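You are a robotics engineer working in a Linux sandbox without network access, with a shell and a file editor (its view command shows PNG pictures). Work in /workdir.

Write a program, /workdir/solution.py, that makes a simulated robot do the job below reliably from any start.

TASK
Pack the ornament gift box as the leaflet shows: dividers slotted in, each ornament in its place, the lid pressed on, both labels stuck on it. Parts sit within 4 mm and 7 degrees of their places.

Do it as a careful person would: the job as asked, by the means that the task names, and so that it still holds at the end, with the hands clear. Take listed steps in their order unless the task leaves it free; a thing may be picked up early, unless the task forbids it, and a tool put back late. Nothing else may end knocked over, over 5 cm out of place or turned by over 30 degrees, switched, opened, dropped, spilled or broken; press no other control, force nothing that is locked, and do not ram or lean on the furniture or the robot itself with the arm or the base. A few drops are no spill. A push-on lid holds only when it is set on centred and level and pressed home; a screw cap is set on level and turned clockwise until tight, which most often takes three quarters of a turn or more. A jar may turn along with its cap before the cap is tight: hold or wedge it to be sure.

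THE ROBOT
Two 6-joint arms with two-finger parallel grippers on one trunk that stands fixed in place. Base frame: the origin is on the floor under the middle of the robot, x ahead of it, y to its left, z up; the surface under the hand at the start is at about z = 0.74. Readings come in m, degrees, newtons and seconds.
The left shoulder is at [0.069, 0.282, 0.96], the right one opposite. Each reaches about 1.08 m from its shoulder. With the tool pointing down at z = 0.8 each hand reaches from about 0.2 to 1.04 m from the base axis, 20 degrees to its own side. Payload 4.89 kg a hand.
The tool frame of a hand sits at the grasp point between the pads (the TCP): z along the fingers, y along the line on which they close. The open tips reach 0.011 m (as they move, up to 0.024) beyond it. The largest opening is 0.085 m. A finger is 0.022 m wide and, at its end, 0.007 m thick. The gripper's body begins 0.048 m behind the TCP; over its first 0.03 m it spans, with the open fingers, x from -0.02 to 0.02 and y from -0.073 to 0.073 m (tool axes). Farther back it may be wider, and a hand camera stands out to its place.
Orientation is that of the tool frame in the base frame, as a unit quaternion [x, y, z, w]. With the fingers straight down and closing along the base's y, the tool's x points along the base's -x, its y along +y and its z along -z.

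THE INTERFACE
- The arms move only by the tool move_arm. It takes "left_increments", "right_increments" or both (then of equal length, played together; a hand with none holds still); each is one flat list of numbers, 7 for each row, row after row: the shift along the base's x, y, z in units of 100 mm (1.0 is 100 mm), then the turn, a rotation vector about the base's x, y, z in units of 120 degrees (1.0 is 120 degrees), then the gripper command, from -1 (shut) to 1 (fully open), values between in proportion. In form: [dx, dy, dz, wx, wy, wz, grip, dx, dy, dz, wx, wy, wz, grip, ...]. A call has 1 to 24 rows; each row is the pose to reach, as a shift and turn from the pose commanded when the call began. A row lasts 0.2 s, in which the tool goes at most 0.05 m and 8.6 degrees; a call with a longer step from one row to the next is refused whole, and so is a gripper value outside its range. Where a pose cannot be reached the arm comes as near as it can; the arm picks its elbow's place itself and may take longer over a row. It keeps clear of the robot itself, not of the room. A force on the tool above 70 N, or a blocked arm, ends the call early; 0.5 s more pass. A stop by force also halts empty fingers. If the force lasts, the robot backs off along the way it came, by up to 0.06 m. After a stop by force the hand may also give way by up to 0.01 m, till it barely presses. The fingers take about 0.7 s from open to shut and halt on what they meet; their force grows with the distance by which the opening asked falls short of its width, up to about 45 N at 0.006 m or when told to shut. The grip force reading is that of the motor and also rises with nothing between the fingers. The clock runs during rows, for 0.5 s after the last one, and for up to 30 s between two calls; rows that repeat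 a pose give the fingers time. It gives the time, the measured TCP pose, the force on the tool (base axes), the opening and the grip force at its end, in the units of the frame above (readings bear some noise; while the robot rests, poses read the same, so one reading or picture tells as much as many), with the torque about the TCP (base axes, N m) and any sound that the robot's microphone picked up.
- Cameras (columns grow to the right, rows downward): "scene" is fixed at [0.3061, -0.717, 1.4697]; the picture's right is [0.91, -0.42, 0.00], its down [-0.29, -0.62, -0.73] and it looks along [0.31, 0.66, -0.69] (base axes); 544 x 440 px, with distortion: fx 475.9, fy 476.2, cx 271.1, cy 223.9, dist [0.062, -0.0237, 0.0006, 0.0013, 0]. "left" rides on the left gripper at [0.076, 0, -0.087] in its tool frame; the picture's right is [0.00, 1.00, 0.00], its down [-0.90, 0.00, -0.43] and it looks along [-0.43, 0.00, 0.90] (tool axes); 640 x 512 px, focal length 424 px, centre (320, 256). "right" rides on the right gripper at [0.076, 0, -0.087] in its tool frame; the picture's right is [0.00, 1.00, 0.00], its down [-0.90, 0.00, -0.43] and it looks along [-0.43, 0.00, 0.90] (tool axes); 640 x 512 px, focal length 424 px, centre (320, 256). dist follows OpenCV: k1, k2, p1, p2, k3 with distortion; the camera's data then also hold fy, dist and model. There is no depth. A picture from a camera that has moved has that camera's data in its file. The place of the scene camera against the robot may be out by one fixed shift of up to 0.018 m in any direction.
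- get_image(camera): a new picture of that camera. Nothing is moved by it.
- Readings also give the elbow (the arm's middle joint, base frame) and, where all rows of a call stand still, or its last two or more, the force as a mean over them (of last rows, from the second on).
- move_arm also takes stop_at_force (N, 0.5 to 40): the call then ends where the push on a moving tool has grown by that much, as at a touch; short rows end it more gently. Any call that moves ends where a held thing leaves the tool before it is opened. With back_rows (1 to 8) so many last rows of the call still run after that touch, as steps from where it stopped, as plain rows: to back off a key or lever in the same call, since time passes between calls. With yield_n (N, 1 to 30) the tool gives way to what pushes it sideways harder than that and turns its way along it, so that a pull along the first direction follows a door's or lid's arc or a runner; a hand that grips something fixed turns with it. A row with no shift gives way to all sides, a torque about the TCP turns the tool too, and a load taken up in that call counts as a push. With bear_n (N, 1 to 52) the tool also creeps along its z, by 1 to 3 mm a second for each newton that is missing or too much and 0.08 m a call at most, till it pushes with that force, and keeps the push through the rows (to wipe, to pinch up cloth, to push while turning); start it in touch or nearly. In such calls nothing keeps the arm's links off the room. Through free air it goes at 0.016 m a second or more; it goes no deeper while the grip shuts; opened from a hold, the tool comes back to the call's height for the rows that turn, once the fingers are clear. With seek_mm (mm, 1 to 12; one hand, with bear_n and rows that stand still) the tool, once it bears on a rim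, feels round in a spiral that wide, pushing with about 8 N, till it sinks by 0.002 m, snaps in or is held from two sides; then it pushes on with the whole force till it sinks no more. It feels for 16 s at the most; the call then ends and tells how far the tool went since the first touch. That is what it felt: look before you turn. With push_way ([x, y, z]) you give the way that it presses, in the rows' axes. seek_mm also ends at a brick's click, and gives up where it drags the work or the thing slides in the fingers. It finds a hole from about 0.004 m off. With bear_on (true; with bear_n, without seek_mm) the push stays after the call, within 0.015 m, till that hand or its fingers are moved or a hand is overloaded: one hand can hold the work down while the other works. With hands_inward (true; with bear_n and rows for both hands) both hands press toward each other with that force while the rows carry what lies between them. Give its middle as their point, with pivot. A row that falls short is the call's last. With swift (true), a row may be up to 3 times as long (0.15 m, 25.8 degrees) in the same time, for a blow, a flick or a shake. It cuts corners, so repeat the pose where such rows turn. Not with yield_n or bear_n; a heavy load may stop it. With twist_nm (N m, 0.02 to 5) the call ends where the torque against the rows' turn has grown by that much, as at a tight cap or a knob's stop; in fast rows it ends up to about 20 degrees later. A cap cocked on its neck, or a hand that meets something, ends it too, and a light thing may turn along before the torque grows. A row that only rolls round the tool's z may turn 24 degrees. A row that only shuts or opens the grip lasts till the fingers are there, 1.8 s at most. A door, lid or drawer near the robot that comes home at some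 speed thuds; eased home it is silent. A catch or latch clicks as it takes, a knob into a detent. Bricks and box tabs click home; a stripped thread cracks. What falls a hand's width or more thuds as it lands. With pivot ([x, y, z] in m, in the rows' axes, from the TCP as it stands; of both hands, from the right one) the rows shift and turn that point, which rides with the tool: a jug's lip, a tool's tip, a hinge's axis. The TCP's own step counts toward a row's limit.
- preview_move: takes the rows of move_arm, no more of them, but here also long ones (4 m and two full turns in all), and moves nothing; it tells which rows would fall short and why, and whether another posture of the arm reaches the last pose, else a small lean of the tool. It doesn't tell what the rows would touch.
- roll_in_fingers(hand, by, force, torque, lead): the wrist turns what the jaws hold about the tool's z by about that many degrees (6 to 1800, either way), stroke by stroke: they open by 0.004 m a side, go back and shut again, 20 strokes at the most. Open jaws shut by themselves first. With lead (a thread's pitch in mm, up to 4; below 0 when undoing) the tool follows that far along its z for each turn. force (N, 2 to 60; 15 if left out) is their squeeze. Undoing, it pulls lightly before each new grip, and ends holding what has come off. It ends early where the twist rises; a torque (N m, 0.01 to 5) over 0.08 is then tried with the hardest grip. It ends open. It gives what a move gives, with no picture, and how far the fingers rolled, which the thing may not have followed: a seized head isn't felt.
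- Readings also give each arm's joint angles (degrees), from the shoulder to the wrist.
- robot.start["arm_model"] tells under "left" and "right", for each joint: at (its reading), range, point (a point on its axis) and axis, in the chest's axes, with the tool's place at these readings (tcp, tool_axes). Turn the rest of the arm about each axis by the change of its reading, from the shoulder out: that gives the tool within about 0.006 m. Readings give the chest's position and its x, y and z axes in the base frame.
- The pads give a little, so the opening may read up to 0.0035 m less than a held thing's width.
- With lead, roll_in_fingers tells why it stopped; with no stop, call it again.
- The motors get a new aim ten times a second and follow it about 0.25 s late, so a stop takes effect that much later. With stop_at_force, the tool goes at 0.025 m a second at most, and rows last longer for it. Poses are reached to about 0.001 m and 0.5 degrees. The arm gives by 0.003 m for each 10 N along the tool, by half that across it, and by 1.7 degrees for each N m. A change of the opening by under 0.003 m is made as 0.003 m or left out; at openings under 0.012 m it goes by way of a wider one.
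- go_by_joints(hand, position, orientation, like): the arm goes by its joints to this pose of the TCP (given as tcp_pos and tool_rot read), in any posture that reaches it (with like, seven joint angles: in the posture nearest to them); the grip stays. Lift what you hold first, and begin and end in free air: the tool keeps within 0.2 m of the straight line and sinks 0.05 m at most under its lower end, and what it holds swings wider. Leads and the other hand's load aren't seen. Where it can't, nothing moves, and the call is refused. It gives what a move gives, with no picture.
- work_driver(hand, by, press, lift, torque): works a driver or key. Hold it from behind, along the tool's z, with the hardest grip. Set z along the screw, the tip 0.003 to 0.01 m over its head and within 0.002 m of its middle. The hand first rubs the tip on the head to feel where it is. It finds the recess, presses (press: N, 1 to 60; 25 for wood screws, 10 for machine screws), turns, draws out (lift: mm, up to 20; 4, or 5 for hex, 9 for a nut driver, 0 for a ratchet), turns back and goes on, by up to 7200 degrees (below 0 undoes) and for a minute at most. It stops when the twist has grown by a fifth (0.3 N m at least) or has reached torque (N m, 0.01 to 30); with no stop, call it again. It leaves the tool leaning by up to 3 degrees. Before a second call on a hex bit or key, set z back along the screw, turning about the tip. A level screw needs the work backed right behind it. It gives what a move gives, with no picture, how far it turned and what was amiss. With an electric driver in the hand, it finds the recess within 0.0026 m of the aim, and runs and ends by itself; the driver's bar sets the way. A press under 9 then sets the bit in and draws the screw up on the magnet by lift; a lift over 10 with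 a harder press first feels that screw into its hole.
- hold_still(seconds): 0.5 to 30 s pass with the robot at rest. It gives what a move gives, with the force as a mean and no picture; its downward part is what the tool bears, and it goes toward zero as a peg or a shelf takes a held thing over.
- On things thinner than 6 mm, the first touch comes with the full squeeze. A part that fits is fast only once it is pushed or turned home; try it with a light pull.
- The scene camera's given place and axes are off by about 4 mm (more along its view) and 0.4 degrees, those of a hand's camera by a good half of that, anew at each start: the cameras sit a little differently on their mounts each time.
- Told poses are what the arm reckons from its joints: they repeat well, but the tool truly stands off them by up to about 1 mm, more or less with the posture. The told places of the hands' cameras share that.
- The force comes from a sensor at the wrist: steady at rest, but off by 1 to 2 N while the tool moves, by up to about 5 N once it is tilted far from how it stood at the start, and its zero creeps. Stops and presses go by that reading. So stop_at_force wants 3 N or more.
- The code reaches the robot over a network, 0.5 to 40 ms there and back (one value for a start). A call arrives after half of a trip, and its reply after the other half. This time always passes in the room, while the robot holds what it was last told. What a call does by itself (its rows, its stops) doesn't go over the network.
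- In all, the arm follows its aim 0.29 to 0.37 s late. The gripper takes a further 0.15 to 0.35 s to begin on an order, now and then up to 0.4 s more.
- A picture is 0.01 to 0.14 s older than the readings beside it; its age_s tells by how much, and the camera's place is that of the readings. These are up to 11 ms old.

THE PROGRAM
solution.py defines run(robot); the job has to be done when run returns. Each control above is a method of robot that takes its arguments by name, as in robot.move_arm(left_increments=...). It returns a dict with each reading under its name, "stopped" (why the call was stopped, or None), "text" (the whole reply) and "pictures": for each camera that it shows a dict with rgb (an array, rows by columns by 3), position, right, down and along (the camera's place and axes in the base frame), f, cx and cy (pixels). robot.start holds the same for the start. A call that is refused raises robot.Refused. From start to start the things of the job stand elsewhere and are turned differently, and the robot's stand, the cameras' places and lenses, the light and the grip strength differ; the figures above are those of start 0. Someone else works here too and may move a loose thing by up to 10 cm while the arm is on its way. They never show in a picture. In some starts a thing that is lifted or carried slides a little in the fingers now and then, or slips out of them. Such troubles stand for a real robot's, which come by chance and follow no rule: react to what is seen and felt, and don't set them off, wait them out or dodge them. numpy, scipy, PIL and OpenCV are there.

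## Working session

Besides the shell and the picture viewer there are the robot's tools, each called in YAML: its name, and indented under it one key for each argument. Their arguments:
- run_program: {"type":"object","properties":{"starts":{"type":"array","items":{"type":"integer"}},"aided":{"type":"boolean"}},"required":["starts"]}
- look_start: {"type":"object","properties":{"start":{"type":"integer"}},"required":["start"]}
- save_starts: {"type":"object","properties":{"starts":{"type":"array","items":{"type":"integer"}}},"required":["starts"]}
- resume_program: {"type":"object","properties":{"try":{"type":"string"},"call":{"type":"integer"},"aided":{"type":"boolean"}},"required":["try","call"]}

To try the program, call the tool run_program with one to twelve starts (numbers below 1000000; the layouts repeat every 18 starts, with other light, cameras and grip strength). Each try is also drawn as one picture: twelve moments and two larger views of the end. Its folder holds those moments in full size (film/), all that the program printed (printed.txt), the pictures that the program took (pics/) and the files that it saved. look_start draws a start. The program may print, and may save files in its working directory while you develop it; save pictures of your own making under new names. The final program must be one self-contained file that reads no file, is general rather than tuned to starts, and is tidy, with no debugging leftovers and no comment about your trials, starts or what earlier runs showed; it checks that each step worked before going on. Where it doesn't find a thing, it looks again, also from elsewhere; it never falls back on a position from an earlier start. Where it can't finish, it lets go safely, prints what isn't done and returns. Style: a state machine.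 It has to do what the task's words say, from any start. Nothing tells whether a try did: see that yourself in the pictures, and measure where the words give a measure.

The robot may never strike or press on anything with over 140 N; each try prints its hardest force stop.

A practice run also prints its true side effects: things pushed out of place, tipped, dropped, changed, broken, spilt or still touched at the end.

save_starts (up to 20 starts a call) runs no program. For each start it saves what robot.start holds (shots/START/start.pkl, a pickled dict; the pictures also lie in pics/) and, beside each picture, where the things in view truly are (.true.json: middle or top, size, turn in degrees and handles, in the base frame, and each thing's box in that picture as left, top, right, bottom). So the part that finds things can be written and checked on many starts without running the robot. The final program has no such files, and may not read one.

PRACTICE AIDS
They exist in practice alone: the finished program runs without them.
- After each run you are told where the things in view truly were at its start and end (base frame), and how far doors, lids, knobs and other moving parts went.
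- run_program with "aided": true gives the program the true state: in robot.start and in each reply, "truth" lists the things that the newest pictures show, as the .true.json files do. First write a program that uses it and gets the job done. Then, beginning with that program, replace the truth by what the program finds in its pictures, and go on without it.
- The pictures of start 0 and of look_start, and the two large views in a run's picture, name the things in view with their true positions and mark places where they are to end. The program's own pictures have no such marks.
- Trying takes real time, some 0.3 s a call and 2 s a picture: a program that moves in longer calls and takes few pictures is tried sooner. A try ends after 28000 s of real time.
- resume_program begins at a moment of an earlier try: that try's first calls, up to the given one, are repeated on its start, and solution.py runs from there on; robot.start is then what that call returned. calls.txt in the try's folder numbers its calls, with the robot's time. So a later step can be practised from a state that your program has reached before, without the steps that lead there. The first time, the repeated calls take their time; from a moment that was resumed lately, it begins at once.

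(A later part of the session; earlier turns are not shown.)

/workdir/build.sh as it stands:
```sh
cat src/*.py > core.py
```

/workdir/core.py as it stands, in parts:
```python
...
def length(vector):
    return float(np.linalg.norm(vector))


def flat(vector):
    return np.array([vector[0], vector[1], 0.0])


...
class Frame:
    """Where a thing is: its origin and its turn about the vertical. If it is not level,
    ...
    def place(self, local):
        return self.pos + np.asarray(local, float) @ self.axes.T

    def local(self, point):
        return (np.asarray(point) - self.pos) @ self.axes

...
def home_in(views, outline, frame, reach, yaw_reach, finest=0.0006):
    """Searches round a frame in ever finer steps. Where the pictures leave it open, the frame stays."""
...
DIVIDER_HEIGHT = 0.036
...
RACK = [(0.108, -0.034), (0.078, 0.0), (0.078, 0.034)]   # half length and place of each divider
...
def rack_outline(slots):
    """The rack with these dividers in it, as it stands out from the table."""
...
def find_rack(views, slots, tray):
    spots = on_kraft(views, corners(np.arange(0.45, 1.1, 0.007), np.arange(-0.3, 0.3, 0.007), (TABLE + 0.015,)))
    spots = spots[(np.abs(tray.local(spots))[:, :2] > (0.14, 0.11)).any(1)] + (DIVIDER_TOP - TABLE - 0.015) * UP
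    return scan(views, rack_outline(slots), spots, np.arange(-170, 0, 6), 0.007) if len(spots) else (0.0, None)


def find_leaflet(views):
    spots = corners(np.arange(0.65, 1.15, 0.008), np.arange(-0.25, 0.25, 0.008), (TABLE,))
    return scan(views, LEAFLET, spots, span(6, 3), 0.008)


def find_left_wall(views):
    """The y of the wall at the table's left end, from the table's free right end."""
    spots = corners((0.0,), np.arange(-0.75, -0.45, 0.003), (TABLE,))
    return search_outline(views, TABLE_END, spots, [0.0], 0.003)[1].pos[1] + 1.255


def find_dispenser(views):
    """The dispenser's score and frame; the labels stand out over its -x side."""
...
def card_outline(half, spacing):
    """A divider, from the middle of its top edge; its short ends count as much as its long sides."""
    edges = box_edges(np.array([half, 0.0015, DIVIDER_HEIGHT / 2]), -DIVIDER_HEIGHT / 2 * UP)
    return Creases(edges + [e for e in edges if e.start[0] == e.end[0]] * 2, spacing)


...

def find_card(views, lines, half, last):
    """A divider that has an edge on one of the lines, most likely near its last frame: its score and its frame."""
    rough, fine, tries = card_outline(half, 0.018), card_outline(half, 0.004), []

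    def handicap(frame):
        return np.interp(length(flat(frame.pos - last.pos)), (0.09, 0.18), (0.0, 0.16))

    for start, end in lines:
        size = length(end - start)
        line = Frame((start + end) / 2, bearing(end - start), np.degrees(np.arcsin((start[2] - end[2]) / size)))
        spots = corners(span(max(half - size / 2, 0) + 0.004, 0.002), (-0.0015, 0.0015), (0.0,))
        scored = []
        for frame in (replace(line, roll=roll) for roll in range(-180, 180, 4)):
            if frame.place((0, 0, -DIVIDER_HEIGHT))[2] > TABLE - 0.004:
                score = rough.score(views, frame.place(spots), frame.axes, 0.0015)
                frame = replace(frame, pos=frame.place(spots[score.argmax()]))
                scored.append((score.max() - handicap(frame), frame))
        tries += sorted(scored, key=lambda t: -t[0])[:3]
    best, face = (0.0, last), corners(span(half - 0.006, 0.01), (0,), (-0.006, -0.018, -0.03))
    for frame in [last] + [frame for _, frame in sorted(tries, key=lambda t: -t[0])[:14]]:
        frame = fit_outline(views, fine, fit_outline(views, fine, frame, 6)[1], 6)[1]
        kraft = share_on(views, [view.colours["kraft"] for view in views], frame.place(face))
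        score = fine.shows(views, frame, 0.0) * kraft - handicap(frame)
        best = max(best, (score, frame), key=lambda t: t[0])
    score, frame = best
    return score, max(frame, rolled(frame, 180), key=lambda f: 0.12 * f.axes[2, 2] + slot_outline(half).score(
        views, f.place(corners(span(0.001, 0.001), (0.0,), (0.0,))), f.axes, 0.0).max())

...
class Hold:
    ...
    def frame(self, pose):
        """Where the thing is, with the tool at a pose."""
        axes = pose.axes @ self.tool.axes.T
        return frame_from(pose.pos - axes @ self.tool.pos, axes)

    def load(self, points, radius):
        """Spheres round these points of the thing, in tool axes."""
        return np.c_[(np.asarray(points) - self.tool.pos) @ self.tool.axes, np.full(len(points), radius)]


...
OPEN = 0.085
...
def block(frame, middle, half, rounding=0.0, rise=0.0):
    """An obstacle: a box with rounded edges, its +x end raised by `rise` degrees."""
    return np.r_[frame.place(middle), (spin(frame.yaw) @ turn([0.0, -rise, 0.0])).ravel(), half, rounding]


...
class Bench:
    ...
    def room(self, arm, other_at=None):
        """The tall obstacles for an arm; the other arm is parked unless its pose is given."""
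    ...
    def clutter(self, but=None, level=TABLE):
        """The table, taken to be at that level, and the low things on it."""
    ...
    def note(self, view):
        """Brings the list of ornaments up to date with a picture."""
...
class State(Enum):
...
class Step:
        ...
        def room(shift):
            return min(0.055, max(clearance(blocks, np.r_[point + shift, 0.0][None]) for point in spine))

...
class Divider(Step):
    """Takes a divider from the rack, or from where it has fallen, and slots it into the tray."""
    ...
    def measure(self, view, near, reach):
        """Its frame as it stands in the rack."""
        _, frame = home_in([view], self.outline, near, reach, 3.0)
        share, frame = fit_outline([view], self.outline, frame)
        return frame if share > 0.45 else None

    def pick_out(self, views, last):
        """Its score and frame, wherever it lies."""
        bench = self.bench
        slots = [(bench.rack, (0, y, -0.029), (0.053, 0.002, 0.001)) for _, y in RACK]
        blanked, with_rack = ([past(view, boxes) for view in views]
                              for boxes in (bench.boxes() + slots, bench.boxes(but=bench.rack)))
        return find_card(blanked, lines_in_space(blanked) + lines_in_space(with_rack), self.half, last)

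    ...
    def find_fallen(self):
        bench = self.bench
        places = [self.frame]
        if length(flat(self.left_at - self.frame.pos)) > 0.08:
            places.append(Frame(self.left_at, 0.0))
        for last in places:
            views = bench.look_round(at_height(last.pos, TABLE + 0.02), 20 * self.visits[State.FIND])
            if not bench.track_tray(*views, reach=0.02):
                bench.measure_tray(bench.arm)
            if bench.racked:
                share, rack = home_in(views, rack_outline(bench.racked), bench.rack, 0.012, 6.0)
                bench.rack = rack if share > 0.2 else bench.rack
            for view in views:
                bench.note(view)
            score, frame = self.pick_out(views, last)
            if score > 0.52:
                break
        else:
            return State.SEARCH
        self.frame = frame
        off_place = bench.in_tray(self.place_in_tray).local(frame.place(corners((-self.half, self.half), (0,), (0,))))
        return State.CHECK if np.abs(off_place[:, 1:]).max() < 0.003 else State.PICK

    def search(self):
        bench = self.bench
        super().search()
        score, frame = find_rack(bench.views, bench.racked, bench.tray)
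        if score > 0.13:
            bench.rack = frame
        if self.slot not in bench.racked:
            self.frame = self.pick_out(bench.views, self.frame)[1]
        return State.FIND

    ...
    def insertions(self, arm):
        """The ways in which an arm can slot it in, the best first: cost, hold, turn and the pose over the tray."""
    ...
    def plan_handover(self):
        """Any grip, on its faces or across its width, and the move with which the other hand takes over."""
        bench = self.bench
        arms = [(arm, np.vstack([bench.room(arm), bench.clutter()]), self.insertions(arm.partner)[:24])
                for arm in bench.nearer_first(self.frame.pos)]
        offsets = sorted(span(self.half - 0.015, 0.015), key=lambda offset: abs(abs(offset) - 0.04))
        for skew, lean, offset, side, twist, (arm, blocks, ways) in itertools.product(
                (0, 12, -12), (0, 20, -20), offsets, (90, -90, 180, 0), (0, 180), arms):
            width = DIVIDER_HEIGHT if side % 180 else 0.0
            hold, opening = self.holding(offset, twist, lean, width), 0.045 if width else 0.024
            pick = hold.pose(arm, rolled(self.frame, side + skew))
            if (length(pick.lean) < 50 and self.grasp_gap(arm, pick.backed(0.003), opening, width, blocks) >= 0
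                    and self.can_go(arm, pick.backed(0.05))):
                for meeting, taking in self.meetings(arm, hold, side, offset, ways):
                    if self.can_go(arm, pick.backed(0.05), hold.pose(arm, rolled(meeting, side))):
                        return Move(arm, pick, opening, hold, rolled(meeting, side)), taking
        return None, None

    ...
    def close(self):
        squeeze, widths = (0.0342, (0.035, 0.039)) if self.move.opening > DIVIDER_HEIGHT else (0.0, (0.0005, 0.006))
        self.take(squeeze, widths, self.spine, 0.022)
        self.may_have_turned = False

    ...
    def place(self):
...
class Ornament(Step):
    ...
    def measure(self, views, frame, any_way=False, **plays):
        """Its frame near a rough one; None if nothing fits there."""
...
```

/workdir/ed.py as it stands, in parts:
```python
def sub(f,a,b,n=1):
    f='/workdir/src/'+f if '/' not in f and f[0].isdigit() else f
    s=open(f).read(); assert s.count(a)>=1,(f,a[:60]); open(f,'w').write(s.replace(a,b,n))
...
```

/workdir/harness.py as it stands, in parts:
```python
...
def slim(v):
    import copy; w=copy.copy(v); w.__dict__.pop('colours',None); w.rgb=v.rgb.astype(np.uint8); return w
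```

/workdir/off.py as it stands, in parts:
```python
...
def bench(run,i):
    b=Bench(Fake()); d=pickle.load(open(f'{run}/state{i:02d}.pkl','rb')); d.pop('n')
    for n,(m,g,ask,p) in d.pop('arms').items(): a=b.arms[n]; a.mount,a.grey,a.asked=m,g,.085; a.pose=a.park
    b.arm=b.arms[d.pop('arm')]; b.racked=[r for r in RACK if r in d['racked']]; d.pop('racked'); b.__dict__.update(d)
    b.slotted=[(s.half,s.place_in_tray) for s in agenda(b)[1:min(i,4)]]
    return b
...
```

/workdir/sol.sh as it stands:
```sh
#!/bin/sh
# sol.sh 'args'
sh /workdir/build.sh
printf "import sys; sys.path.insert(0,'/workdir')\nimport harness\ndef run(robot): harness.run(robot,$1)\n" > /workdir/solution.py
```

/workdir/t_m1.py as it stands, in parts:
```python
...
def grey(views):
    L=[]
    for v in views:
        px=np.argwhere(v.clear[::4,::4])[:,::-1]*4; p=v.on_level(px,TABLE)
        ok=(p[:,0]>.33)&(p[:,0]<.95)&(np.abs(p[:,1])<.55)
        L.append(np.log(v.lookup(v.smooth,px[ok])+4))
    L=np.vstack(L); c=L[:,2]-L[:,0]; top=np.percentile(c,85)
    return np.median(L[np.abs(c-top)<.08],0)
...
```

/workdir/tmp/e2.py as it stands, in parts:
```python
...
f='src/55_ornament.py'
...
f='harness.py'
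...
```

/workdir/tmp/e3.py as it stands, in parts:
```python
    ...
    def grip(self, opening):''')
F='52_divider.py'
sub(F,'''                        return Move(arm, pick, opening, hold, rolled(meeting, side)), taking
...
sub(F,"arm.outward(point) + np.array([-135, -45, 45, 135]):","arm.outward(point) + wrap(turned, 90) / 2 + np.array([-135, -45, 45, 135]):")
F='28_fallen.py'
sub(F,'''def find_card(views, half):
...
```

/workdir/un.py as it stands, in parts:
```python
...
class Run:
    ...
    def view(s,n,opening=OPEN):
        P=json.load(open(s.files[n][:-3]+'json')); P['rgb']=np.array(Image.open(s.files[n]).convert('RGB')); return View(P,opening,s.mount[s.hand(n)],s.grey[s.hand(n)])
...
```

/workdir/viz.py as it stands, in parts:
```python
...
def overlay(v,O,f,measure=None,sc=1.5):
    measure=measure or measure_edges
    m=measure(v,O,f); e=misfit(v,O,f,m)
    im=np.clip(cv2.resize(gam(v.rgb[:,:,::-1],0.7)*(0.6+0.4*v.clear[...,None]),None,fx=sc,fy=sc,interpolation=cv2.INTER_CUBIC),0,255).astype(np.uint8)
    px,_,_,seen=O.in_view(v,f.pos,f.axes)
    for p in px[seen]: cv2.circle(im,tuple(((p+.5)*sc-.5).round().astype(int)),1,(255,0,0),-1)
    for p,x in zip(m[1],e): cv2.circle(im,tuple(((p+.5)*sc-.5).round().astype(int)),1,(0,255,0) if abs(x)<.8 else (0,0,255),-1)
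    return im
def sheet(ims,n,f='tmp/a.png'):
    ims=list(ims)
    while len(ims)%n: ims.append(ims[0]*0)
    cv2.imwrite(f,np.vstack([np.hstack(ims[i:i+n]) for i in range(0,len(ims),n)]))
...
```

View /workdir/tmp/a.png

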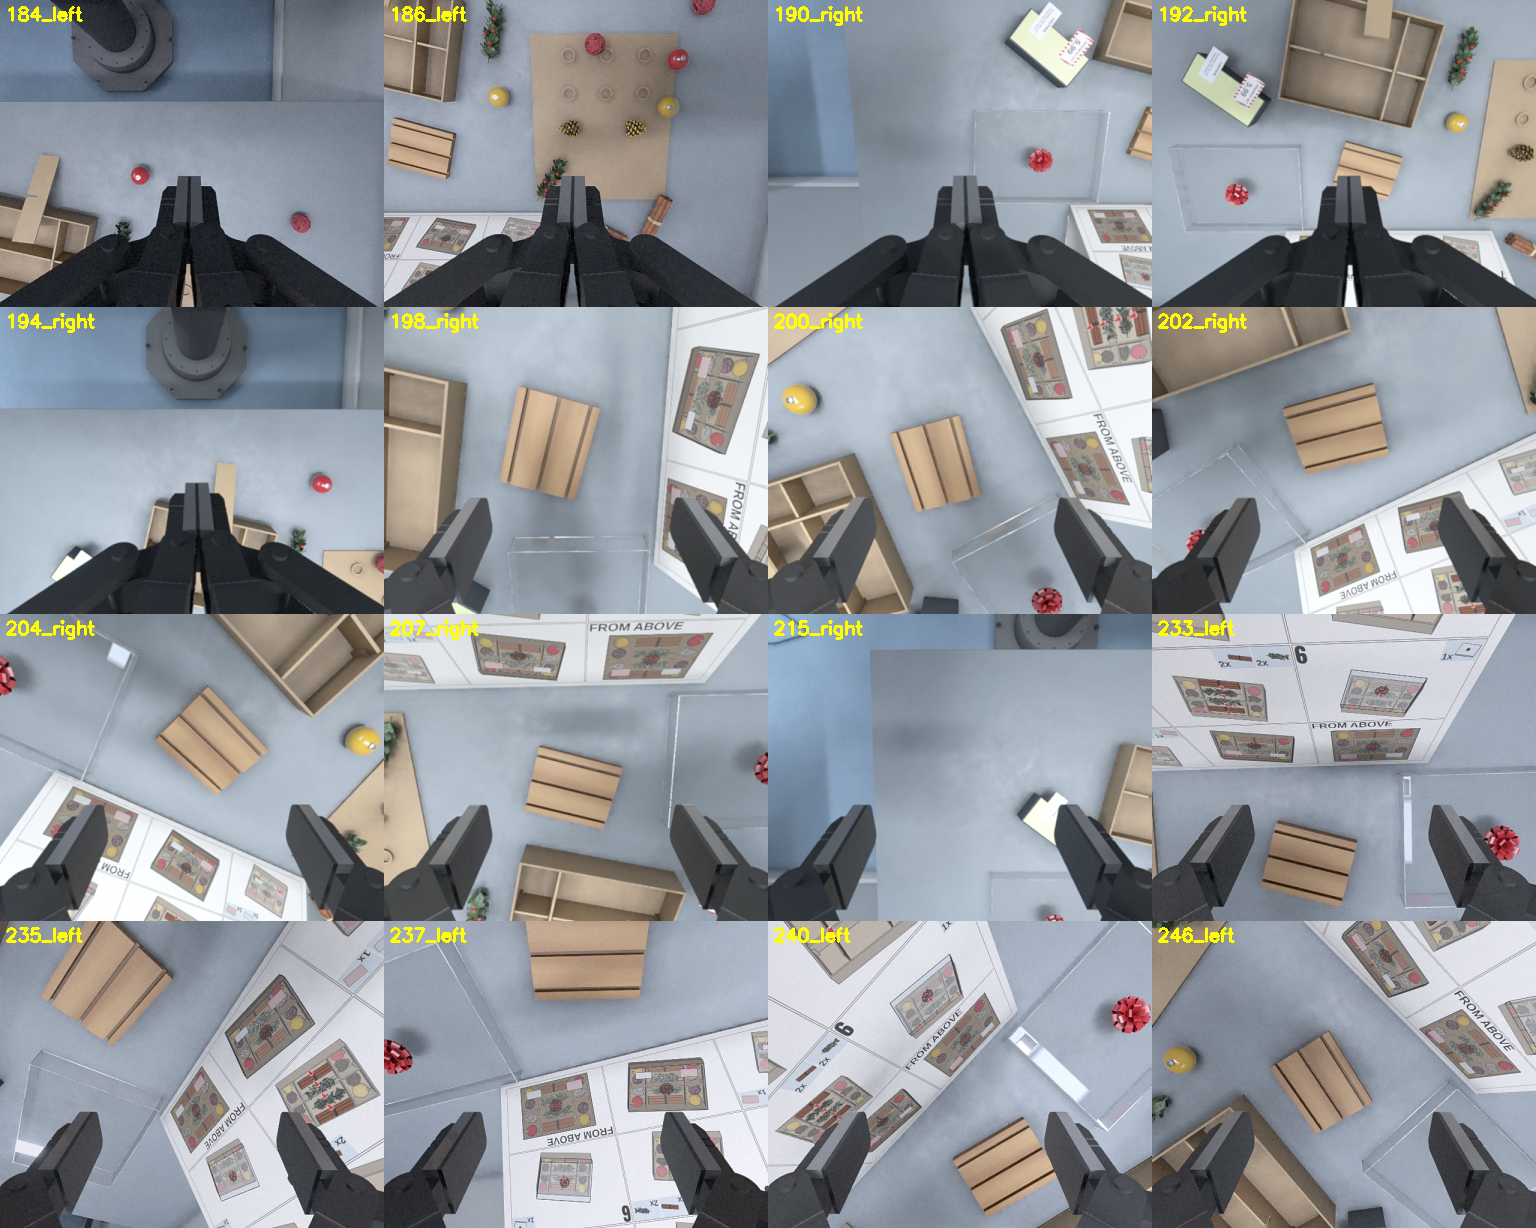

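```bash
cd /workdir && grep -n "def spheres" -A32 src/30_arm.py; grep -n "def hand_spheres" -A25 src/30_arm.py; grep -n "^RACK" src/*.py; cat > t_229.py <<'EOF'
from un import *
R=Run('120_start229',(621,5,77))
class B(Bench):
    def __init__(s): pass
b=B(); b.tray=R.tray; b.racked=[RACK[2]]; b.slotted=[(RACK[0][0],(0,0,DIVIDER_HEIGHT,0.))]
b.rack=find_rack([R.view(n) for n in R.ns[:6]],RACK,R.tray)[1]; print(b.rack)
d=Divider(b,'x',RACK[1],.0573)
v=R.view(86); f=d.measure(v,Frame(b.rack.place((0,RACK[1][1],0)),b.rack.yaw),.012); b.rack=Frame(f.place((0,-RACK[1][1],0)),f.yaw); print(b.rack); true=b.rack
vs=[R.view(n) for n in (99,101,104,106)]
share,rack=home_in(vs,rack_outline(b.racked),b.rack,.012,6.); print(share,rack, true.local(rack.pos)*1000); b.rack=rack
s,fr=d.pick_out(vs,f); print(s,fr,true.local(fr.place([(0,0,0),(0,0,-.036)]))*1000)
sheet([overlay(v,d.outline if 0 else card_outline(d.half,.004),fr,sc=1) for v in vs],2)
b.racked=[]; b.slotted.append((RACK[1][0],(.0573,0,DIVIDER_HEIGHT,90.)))
for ns,o in(((181,190,192,194,184,186),0.),((215,223,225,227,218,220),OPEN),((259,267,269,271,262,264),0.)):
    vs=[R.view(n,o) for n in ns]
    for last in (f,Frame(np.array([.55,0,.76]),0.)): print(d.pick_out(vs,last))
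EOF
python3 t_229.py
```

```text
147:    def spheres(self, pose, opening):
148-        """Forearm, hand and load at a pose, as rows of centre and radius; None if out of range."""
149-        joints = self.joints(pose)
150-        if joints is None:
151-            return None
152-        elbow, forearm_end, wrist, hand_root = joints
153-        links = np.vstack([np.linspace(elbow, forearm_end, 5), wrist, hand_root])
154-        hand = hand_spheres(round(opening, 3))
155-        hand = hand if self.load is None else np.vstack([hand, self.load])
156-        return np.vstack([np.c_[links, np.full(len(links), 0.07)],
157-                          np.c_[pose.pos + hand[:, :3] @ pose.axes.T, hand[:, 3]]])
158-
159-    def _rows(self, poses, opening):
160-        rows = []
161-        for pose in poses:
162-            change = Rotation.from_matrix(pose.axes @ self.pose.axes.T).as_rotvec(degrees=True)
163-            rows += [*(pose.pos - self.pose.pos) / 0.1, *change / 120, np.clip(opening / 0.0425 - 1, -1, 1)]
164-        return {self.name + "_increments": [float(value) for value in rows]}
165-
166-    def _play(self, poses, opening, **options):
167-        """One call with a row for each pose. Returns why it stopped early, or None."""
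168-        try:
169-            self.reading = self.partner.reading = self.robot.move_arm(**self._rows(poses, opening), **options)
170-        except self.robot.Refused as refusal:
171-            raise Trouble(f"a move of the {self.name} arm was refused") from refusal
172-        start, stopped = self.pose, self.reading["stopped"]
173-        self.pose, self.asked = poses[-1], opening
174-        if stopped:
175-            self.partner.pose, self.pose = self.partner.actual, self.actual
176-        if stopped and "on the row's line" in stopped:
177-            self.pose = min(steps_between(start, poses[-1], 0.0002, 5), key=self.distance)
178-        return stopped
179-
63:def hand_spheres(opening):
64-    """The hand as rows of x, y, z and radius in tool axes, a safety margin included."""
65-    tip, half = tip_reach(opening), opening / 2
66-    section = [(0, 0), (6.5, 0), (6.5, 6), (13, 8), (13, 16), (0, 12), (13, 26), (13, 36), (24, 44)]
67-    finger = [(x, half + y * MM, tip - z * MM, 0.002) for x in span(0.011, 0.0055) for y, z in section]
68-    knuckle = [(x, y, z, 0.012) for x in (-0.011, 0.011) for y, z in (
69-        (half + 0.02, -0.026), (0.038 + 0.3 * opening, -0.045), (0.053 + 0.13 * opening, -0.064), (0.015, -0.055))]
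70-    side = np.array(finger + knuckle)
71-    return np.vstack([side, side * [1, -1, 1, 1], (0, 0, -0.1, 0.048), (0, 0, -0.14, 0.048), (0, 0, -0.19, 0.05),
72-                      (0.082, 0, -0.1, 0.034), (0.05, 0, -0.12, 0.03), (-0.035, 0, -0.098, 0.032)])
73-
74-
75-class Arm:
76-    """One arm with its gripper and camera."""
77-    UPPER, FORE, SIDE_STEP, WRIST, HAND = 0.425, 0.392, 0.134, 0.1, 0.242
78-
79-    def __init__(self, robot, name):
80-        self.robot, self.name = robot, name
81-        self.side = 1.0 if name == "left" else -1.0
82-        self.base = np.array([0.06, 0.42 * self.side, 0.96])
83-        self.reading = robot.start
84-        self.partner = None
85-        self.mount = np.zeros(6)
86-        self.grey = None
87-        self.asked = 0.085
88-        self.load = None        # while it carries something: spheres round that, in tool axes
src/26_fixtures.py:12:RACK = [(0.108, -0.034), (0.078, 0.0), (0.078, 0.034)]   # half length and place of each divider
Frame(pos=array([0.814, 0.022, 0.782]), yaw=-106.26794475365513, pitch=0.0, roll=0.0)
Frame(pos=array([0.811, 0.021, 0.782]), yaw=np.float64(-105.2931385914914), pitch=0.0, roll=0.0)
0.22033138485418413 Frame(pos=array([0.809, 0.019, 0.782]), yaw=-102.17313073654164, pitch=0.0, roll=0.0) [ 2.457 -1.402  0.   ]
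0.5961447706103633 Frame(pos=array([0.843, 0.013, 0.761]), yaw=np.float64(74.86999848586825), pitch=np.float64(0.05833717184208643), roll=np.float64(81.02861543790587)) [[ -0.832  32.848 -21.088]
 [ -0.725  -2.712 -26.701]]
(np.float64(0.24364834971756236), Frame(pos=array([0.52 , 0.054, 0.771]), yaw=np.float64(172.33568845949895), pitch=np.float64(24.328211991428184), roll=np.float64(90.89284984027229)))
(np.float64(0.40364834971756236), Frame(pos=array([0.52 , 0.054, 0.771]), yaw=np.float64(172.33568845949895), pitch=np.float64(24.328211991428184), roll=np.float64(90.89284984027229)))
(np.float64(0.08807432000893509), Frame(pos=array([ 0.941, -0.026,  0.774]), yaw=np.float64(86.63750281842047), pitch=np.float64(5.741730397939089), roll=np.float64(-26.709707546949062)))
(np.float64(0.42270773624967367), Frame(pos=array([0.52 , 0.055, 0.772]), yaw=np.float64(-7.151698571395929), pitch=np.float64(-24.12237095838288), roll=np.float64(-92.49918619005086)))
(np.float64(0.10448410247547261), Frame(pos=array([0.988, 0.06 , 0.76 ]), yaw=np.float64(101.26923012174085), pitch=np.float64(-32.75445781229511), roll=np.float64(76.8299681486933)))
(np.float64(0.410980945953262), Frame(pos=array([0.521, 0.054, 0.771]), yaw=np.float64(172.6654422120367), pitch=np.float64(23.755880361981593), roll=np.float64(92.90634922274627)))
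```

View /workdir/tmp/a.png

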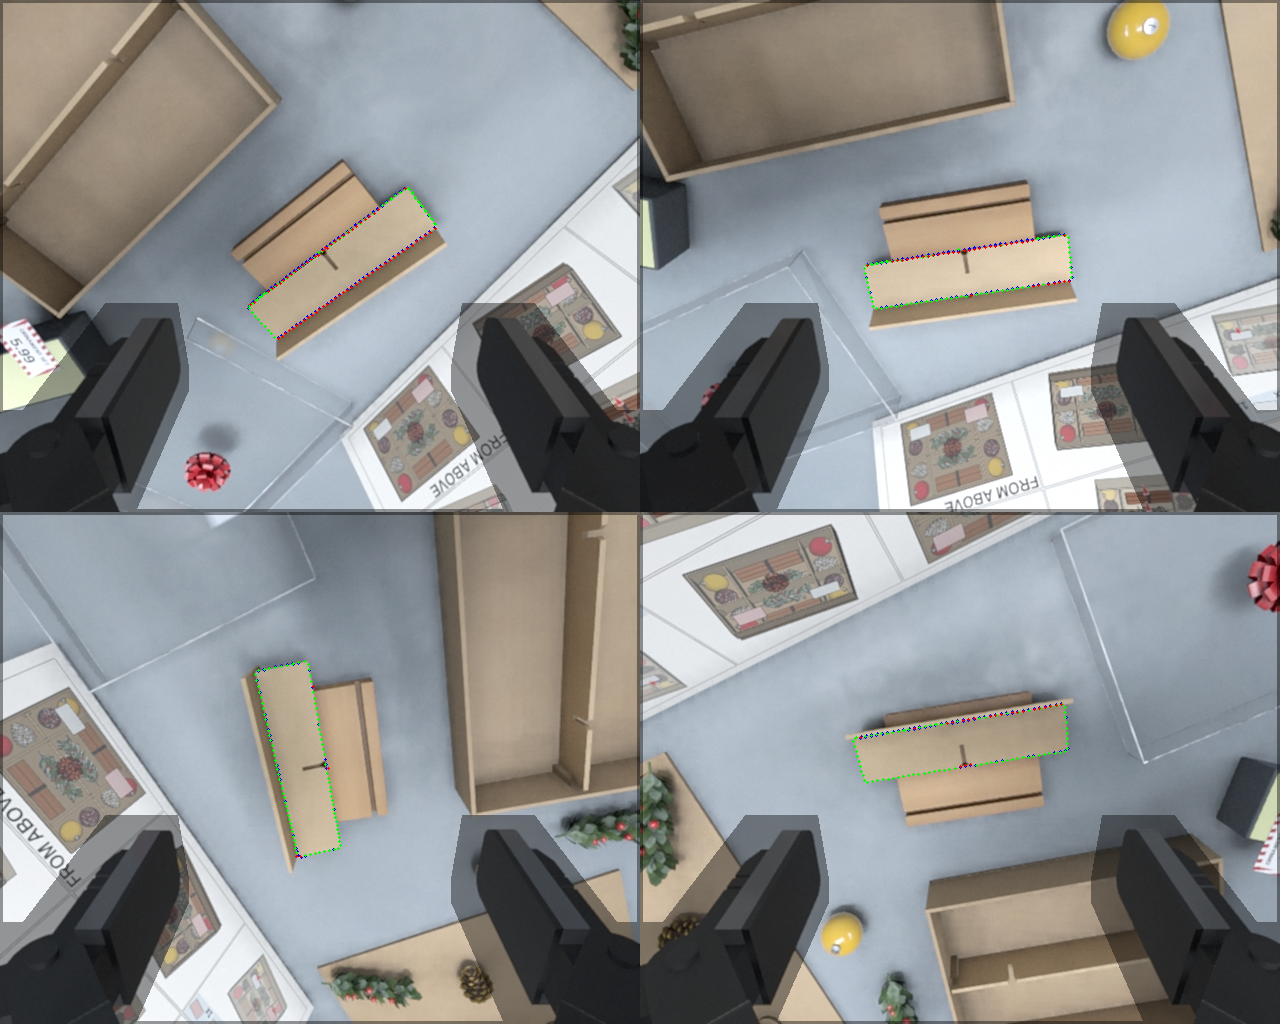

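```bash
cd /workdir && cat > e1.py <<'EOF'
from ed import *
sub('28_fallen.py','''def find_card(views, lines, half, last):
    """A divider that has an edge on one of the lines, most likely near its last frame: its score and its frame."""''','''def find_card(views, lines, half, last, far_cost):
    """The score and frame of a divider that has an edge on one of the lines.
    Far from its last frame, the score is less by `far_cost`."""''')
sub('28_fallen.py','(0.09, 0.18), (0.0, 0.16))','(0.09, 0.18), (0.0, far_cost))')
sub('52_divider.py','def pick_out(self, views, last):','def pick_out(self, views, last, far_cost=0.16):')
sub('52_divider.py','self.half, last)','self.half, last, far_cost)')
sub('52_divider.py','self.pick_out(bench.views, self.frame)[1]','self.pick_out(bench.views, self.frame, 0.0)[1]')
sub('52_divider.py','''        if length(flat(self.left_at - self.frame.pos)) > 0.08:
            places.append(Frame(self.left_at, 0.0))
''','''        for point in [self.left_at] + [bench.tray.pos] * (self.visits[State.SEARCH] > 1):
            if all(length(flat(point - place.pos)) > 0.08 for place in places):
                places.append(Frame(point, 0.0))
''')
sub('52_divider.py','''        arms = [(arm, np.vstack([bench.room(arm), bench.clutter()]), self.insertions(arm.partner)[:24])''','''        near_racked = [block(bench.rack, (0, y, -0.018), (half, 0.007, 0.018)) for half, y in bench.racked]
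        arms = [(arm, np.vstack([bench.room(arm), bench.clutter(), *near_racked]), self.insertions(arm.partner)[:24])''')
sub('52_divider.py','(0.0005, 0.006))','(0.0005, 0.005))')
EOF
python3 e1.py; sh sol.sh "last=3"; awk 'length>120' core.py; grep -h "pick>.* w [0-9]\.[0-9] " runs/*/log.txt | sed 's/.* w //' | sort | uniq -c
```

```text
      3 0.0 
    100 0.3 
    121 0.4 
     36 0.5 
      7 2.6 
    155 2.7 
    154 2.8 
    190 2.9 
     28 3.0 
      1 3.1 
      1 3.2 
      1 3.2 ASIDE
      1 3.3 
```

run_program:
  starts: [229,232]
  aided: true

```text
start 229: the program ran to its end; ended at 276 s after 127 calls; force stops 0; side effects: none; picture: runs/121_start229/film.png
truly, at the start (base frame, m): large kraft tray middle [0.621, 0.005, 0.762], turned 77.0 degrees; long divider middle [0.78, 0.03, 0.764], turned -106.0 degrees; short divider middle [0.813, 0.02, 0.764], turned -106.0 degrees; short divider middle [0.846, 0.011, 0.764], turned -106.0 degrees; red bauble middle [0.659, 0.482, 0.764], turned 12.0 degrees; red bauble middle [0.482, 0.218, 0.76], turned -92.0 degrees; gold bauble middle [0.718, 0.179, 0.76], turned -129.0 degrees; gold bauble middle [0.736, 0.472, 0.764], turned -173.0 degrees; red yarn ball middle [0.573, 0.517, 0.756], turned 41.0 degrees; red yarn ball middle [0.635, 0.344, 0.76], turned -179.0 degrees; gilded pine cone middle [0.773, 0.42, 0.759], turned 180.0 degrees; gilded pine cone middle [0.773, 0.3, 0.759], turned 0.0 degrees; berry sprig middle [0.615, 0.176, 0.754], turned 77.0 degrees; cinnamon bundle middle [0.953, 0.466, 0.754], turned -21.0 degrees; berry sprig middle [0.869, 0.265, 0.758], turned 57.0 degrees; cinnamon bundle middle [0.982, 0.365, 0.752], turned -119.0 degrees
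truly, at the end (base frame, m): large kraft tray middle [0.615, 0.005, 0.762], turned 77.0 degrees; long divider middle [0.615, 0.007, 0.762], turned -103.0 degrees; short divider middle [0.628, 0.062, 0.762], turned 166.0 degrees; short divider middle [0.602, -0.049, 0.762], turned 168.0 degrees; red bauble middle [0.482, 0.218, 0.76], turned -92.0 degrees; gold bauble middle [0.718, 0.179, 0.76], turned -129.0 degrees; gold bauble middle [0.736, 0.472, 0.764], turned -173.0 degrees; gilded pine cone middle [0.773, 0.42, 0.759], turned 180.0 degrees; gilded pine cone middle [0.773, 0.3, 0.759], turned 0.0 degrees; berry sprig middle [0.615, 0.176, 0.754], turned 77.0 degrees; cinnamon bundle middle [0.953, 0.466, 0.754], turned -21.0 degrees; berry sprig middle [0.869, 0.265, 0.758], turned 57.0 degrees; cinnamon bundle middle [0.982, 0.365, 0.752], turned -119.0 degrees; striped price label middle [0.664, -0.169, 0.78], turned -37.0 degrees; plain caution label middle [0.625, -0.22, 0.78], turned -37.0 degrees; clear rosette lid middle [0.845, -0.21, 0.766], turned -90.0 degrees
The box is packed.
calls 127 pics 28 t 276.0

start 232: the program ran to its end; ended at 279 s after 126 calls; force stops 0; side effects: none; picture: runs/121_start232/film.png
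truly, at the start (base frame, m): large kraft tray middle [0.393, 0.053, 0.762], turned -7.0 degrees; long divider middle [0.697, 0.093, 0.764], turned -89.0 degrees; short divider middle [0.731, 0.094, 0.764], turned -89.0 degrees; short divider middle [0.765, 0.095, 0.764], turned -89.0 degrees; red bauble middle [0.53, 0.471, 0.764], turned 17.0 degrees; red bauble middle [0.605, 0.204, 0.76], turned -4.0 degrees; gold bauble middle [0.621, 0.508, 0.76], turned 92.0 degrees; gold bauble middle [0.415, 0.396, 0.76], turned 83.0 degrees; red yarn ball middle [0.377, 0.518, 0.756], turned -66.0 degrees; red yarn ball middle [0.407, 0.261, 0.756], turned -101.0 degrees; gilded pine cone middle [0.628, 0.427, 0.759], turned -179.0 degrees; gilded pine cone middle [0.63, 0.307, 0.759], turned 1.0 degrees; berry sprig middle [0.606, 0.05, 0.754], turned 46.0 degrees; cinnamon bundle middle [0.76, 0.516, 0.755], turned -151.0 degrees; berry sprig middle [0.741, 0.345, 0.758], turned 12.0 degrees; cinnamon bundle middle [0.879, 0.399, 0.752], turned -89.0 degrees
truly, at the end (base frame, m): large kraft tray middle [0.393, 0.052, 0.762], turned -7.0 degrees; long divider middle [0.393, 0.052, 0.762], turned 173.0 degrees; short divider middle [0.337, 0.059, 0.762], turned -97.0 degrees; short divider middle [0.45, 0.045, 0.762], turned -97.0 degrees; red bauble middle [0.53, 0.471, 0.764], turned 17.0 degrees; red bauble middle [0.605, 0.204, 0.76], turned -4.0 degrees; gold bauble middle [0.621, 0.508, 0.76], turned 92.0 degrees; gold bauble middle [0.415, 0.396, 0.76], turned 83.0 degrees; red yarn ball middle [0.407, 0.261, 0.756], turned -101.0 degrees; gilded pine cone middle [0.628, 0.427, 0.759], turned -179.0 degrees; gilded pine cone middle [0.63, 0.307, 0.759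], turned 1.0 degrees; berry sprig middle [0.606, 0.05, 0.754], turned 46.0 degrees; cinnamon bundle middle [0.76, 0.516, 0.755], turned -151.0 degrees; berry sprig middle [0.741, 0.345, 0.758], turned 12.0 degrees; cinnamon bundle middle [0.879, 0.399, 0.752], turned -89.0 degrees; striped price label middle [0.486, -0.176, 0.78], turned 9.0 degrees
The box is packed.
calls 126 pics 28 t 279.0
```

```bash
cd /workdir && cut -c1-140 runs/121_start229/log.txt | tail -n +4; cut -c1-140 runs/121_start232/log.txt | sed -n 4,14p
```

```text
#1 the long divider  @38 t=119
   find>pick @40 cpu 1
   pick>place @48 cpu 1 right lean 0 yaw 74 open 18 w 2.8 
   place>check @61 cpu 2 trayerr [-0.4  0.9 -0.2]
   check>done @69 cpu 1 trayerr [-0.4  0.7 -0.1]
#2 the first short divider  @69 t=171
   find>pick @71 cpu 1
   pick>place @79 cpu 1 right lean 0 yaw 74 open 18 w 2.8 
   place>check @89 cpu 0 trayerr [-0.4  0.6 -0.2]
   check>done @97 cpu 1 trayerr [-0.1  1.3 -0.4]
#3 the second short divider  @97 t=218
   find>pick @99 cpu 1
   pick>place @108 cpu 2 right lean 0 yaw 74 open 18 w 2.8 
   place>check @118 cpu 1 trayerr [ 0.   1.4 -0.4]
   check>done @126 cpu 1 trayerr [ 0.3  0.6 -0.1]
The box is packed.
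calls 127 pics 28 t 276.0
#1 the long divider  @38 t=122
   find>pick @40 cpu 1
   pick>place @48 cpu 1 right lean 0 yaw 91 open 18 w 2.8 
   place>check @61 cpu 1 trayerr [-1.6 -0.1  0.2]
   check>done @69 cpu 1 trayerr [-0.8 -0.1  0.2]
#2 the first short divider  @69 t=176
   find>pick @71 cpu 1
   pick>place @79 cpu 2 right lean 0 yaw 91 open 18 w 2.8 
   place>check @89 cpu 1 trayerr [-0.8 -0.5  0.2]
   check>done @97 cpu 1 trayerr [-0.9 -0.4  0.3]
#3 the second short divider  @97 t=226
```

```bash
cd /workdir && cat > mkstate.py <<'EOF'
# state for resuming an unaided run: mkstate.py RUNDIR x y yaw out
from un import *
import harness
R=Run(sys.argv[1],tuple(map(float,sys.argv[2:5])))
vs=[R.view(n) for n in R.ns[:6]]
class B(Bench):
    def __init__(s): pass
b=B(); b.tray=R.tray; b.rack=find_rack(vs,RACK,R.tray)[1]; b.leaflet=find_leaflet(vs)[1]; b.dispenser=find_dispenser(vs)[1]; b.left_wall=find_left_wall(vs)
b.lid=Frame(np.array(eval(sys.argv[6])[:3]),eval(sys.argv[6])[3]); b.racked=list(RACK); b.slotted=[]; b.things=[]; b.packed=[]; b.surveys=1; b.label_turn=None
for v in vs: b.note(v)
d=dict(b.__dict__,views=[harness.slim(v) for v in vs],n=100,arm=sys.argv[7],arms={h:(R.mount[h],R.grey[h],0.,0.) for h in R.mount})
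pickle.dump(d,open(sys.argv[5],'wb'))
EOF
grep -h "lid Frame" runs/121_start229/log.txt; python3 - <<'EOF'
import pickle,sys
sys.path.insert(0,'/workdir')
d=pickle.load(open('/workdir/runs/121_start229/state02.pkl','rb')); print(d['lid'],d['arms'],d['arm'],d['racked'])
EOF
awk '$4=="get_image"{printf "%s ",$1}' runs/120_start229/calls.txt
```

```text
   check>done @38 cpu 30 [ 1.7  1.1 -1.2 -0.1 -0.2 -0.1] [-2.3  1.6  1.1 -0.  -0.   0. ] lid Frame(pos=array([ 0.8, -0.2,  0.8]), yaw=np.float64(-89.87723028183942), pitch=np.float64(0.0), roll=np.float64(0.0)) trayerr [-0.2  0.9 -0.2]
Frame(pos=array([ 0.84376284, -0.21042055,  0.77      ]), yaw=np.float64(-89.87723028183942), pitch=np.float64(0.0), roll=np.float64(0.0)) {'left': (array([ 1.74202596,  1.06769946, -1.24031043, -0.12766124, -0.24286414,
       -0.11018879]), array([4.846701 , 4.9283056, 5.0489044], dtype=float32), 0.085, 0.0), 'right': (array([-2.31226416,  1.55728754,  1.06676639, -0.00276943, -0.01157297,
        0.02467293]), array([4.9462814, 5.0441093, 5.136354 ], dtype=float32), 0.0, np.float64(76.86985477980558))} right [(0.078, 0.0), (0.078, 0.034)]
4 7 9 12 14 16 19 21 24 26 29 31 34 36 38 40 42 50 52 63 71 73 82 84 86 88 92 115 117 119 121 123 131 141 149 155 158 160 163 165 167 170 172 174 176 179 186 189 191 194 196 198 202 204 206 209 211 214 216 218 220 226 229 231 234 236 238 241 243 245 248 250 252 254 
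```

```bash
cd /workdir && cp runs/121_start229/state02.pkl tmp/s229_2.pkl && cp runs/121_start229/state03.pkl tmp/s229_3.pkl && sh sol.sh "first=2,last=3,restore='/workdir/tmp/s229_2.pkl',lost=(.812,.021)"
```

```text
(no output)
```

resume_program:
  try: "120_start229"
  call: 80
  aided: true

```text
start 229: the program ran to its end; ended at 422 s after 85 calls; force stops 0; side effects: none; picture: runs/122_start229/film.png
truly, at the start (base frame, m): large kraft tray middle [0.621, 0.005, 0.762], turned 77.0 degrees; long divider middle [0.78, 0.03, 0.764], turned -106.0 degrees; short divider middle [0.813, 0.02, 0.764], turned -106.0 degrees; short divider middle [0.846, 0.011, 0.764], turned -106.0 degrees; red bauble middle [0.659, 0.482, 0.764], turned 12.0 degrees; red bauble middle [0.482, 0.218, 0.76], turned -92.0 degrees; gold bauble middle [0.718, 0.179, 0.76], turned -129.0 degrees; gold bauble middle [0.736, 0.472, 0.764], turned -173.0 degrees; red yarn ball middle [0.573, 0.517, 0.756], turned 41.0 degrees; red yarn ball middle [0.635, 0.344, 0.76], turned -179.0 degrees; gilded pine cone middle [0.773, 0.42, 0.759], turned 180.0 degrees; gilded pine cone middle [0.773, 0.3, 0.759], turned 0.0 degrees; berry sprig middle [0.615, 0.176, 0.754], turned 77.0 degrees; cinnamon bundle middle [0.953, 0.466, 0.754], turned -21.0 degrees; berry sprig middle [0.869, 0.265, 0.758], turned 57.0 degrees; cinnamon bundle middle [0.982, 0.365, 0.752], turned -119.0 degrees
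truly, at the end (base frame, m): large kraft tray middle [0.618, 0.005, 0.762], turned 77.0 degrees; long divider middle [0.618, 0.005, 0.762], turned -103.0 degrees; short divider middle [0.604, -0.05, 0.762], turned -12.0 degrees; short divider middle [0.631, 0.061, 0.762], turned 167.0 degrees; red bauble middle [0.482, 0.218, 0.76], turned -92.0 degrees; gold bauble middle [0.718, 0.179, 0.76], turned -129.0 degrees; gold bauble middle [0.736, 0.472, 0.764], turned -173.0 degrees; gilded pine cone middle [0.773, 0.42, 0.759], turned 180.0 degrees; gilded pine cone middle [0.773, 0.3, 0.759], turned 0.0 degrees; berry sprig middle [0.615, 0.176, 0.754], turned 77.0 degrees; cinnamon bundle middle [0.953, 0.466, 0.754], turned -21.0 degrees; berry sprig middle [0.869, 0.265, 0.758], turned 57.0 degrees; cinnamon bundle middle [0.982, 0.365, 0.752], turned -119.0 degrees; striped price label middle [0.664, -0.169, 0.78], turned -37.0 degrees; plain caution label middle [0.625, -0.22, 0.78], turned -37.0 degrees; clear rosette lid middle [0.845, -0.21, 0.766], turned -90.0 degrees
The box is packed.
calls 154 pics 15 t 421.7
```

```bash
cd /workdir && cut -c1-140 runs/122_start229/log.txt; sh sol.sh "first=3,last=3,restore='/workdir/tmp/s229_3.pkl'"; sed -n 145,150p runs/120_start229/calls.txt
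```

```text
#2 the first short divider  @69 t=0
   find>pick @78 cpu 33 LOOSE p0 r81 z18 e1.2 t81
   pick>make_room @78 cpu 2
   make_room>find @78 cpu 0
   find>pick @80 cpu 1
   pick>place @88 cpu 1 right lean 0 yaw 75 open 18 w 2.8 
   place>check @98 cpu 0 trayerr [0.1 0.5 0. ]
   check>done @106 cpu 1 trayerr [0.  1.3 0.5]
#3 the second short divider  @106 t=301
   find>pick @114 cpu 42 LOOSE p-0 r90 z16 e1.6 t90
   pick>hand_over @124 cpu 17 right lean 0 yaw 75 open 45 w 36.0 ASIDE
   hand_over>place @133 cpu 0
   place>check @145 cpu 0 trayerr [0.3 0.8 0.7]
   check>done @153 cpu 1 trayerr [0.3 0.5 0.3]
The box is packed.
calls 154 pics 15 t 421.7
145 392.7 s move_arm
146 395.0 s move_arm
147 395.9 s move_arm
148 399.8 s move_arm
149 399.9 s get_image
150 404.4 s move_arm
```

resume_program:
  try: "120_start229"
  call: 147
  aided: true

```text
start 229: the program ran to its end; ended at 669 s after 100 calls; force stops 0; side effects: none; picture: runs/123_start229/film.png
truly, at the start (base frame, m): large kraft tray middle [0.621, 0.005, 0.762], turned 77.0 degrees; long divider middle [0.78, 0.03, 0.764], turned -106.0 degrees; short divider middle [0.813, 0.02, 0.764], turned -106.0 degrees; short divider middle [0.846, 0.011, 0.764], turned -106.0 degrees; red bauble middle [0.659, 0.482, 0.764], turned 12.0 degrees; red bauble middle [0.482, 0.218, 0.76], turned -92.0 degrees; gold bauble middle [0.718, 0.179, 0.76], turned -129.0 degrees; gold bauble middle [0.736, 0.472, 0.764], turned -173.0 degrees; red yarn ball middle [0.573, 0.517, 0.756], turned 41.0 degrees; red yarn ball middle [0.635, 0.344, 0.76], turned -179.0 degrees; gilded pine cone middle [0.773, 0.42, 0.759], turned 180.0 degrees; gilded pine cone middle [0.773, 0.3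, 0.759], turned 0.0 degrees; berry sprig middle [0.615, 0.176, 0.754], turned 77.0 degrees; cinnamon bundle middle [0.953, 0.466, 0.754], turned -21.0 degrees; berry sprig middle [0.869, 0.265, 0.758], turned 57.0 degrees; cinnamon bundle middle [0.982, 0.365, 0.752], turned -119.0 degrees
truly, at the end (base frame, m): large kraft tray middle [0.622, 0.004, 0.762], turned 77.0 degrees; long divider middle [0.622, 0.004, 0.762], turned -103.0 degrees; short divider middle [0.609, -0.052, 0.762], turned 167.0 degrees; short divider middle [0.635, 0.06, 0.762], turned 167.0 degrees; red bauble middle [0.482, 0.218, 0.76], turned -92.0 degrees; gold bauble middle [0.718, 0.179, 0.76], turned -129.0 degrees; gold bauble middle [0.736, 0.472, 0.764], turned -173.0 degrees; gilded pine cone middle [0.773, 0.42, 0.759], turned 180.0 degrees; gilded pine cone middle [0.773, 0.3, 0.759], turned 0.0 degrees; berry sprig middle [0.615, 0.176, 0.754], turned 77.0 degrees; cinnamon bundle middle [0.953, 0.466, 0.754], turned -21.0 degrees; berry sprig middle [0.869, 0.265, 0.758], turned 57.0 degrees; cinnamon bundle middle [0.982, 0.365, 0.752], turned -119.0 degrees; striped price label middle [0.664, -0.169, 0.78], turned -37.0 degrees; plain caution label middle [0.625, -0.22, 0.78], turned -37.0 degrees; clear rosette lid middle [0.845, -0.21, 0.766], turned -90.0 degrees
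The box is packed.
calls 197 pics 25 t 669.1
```

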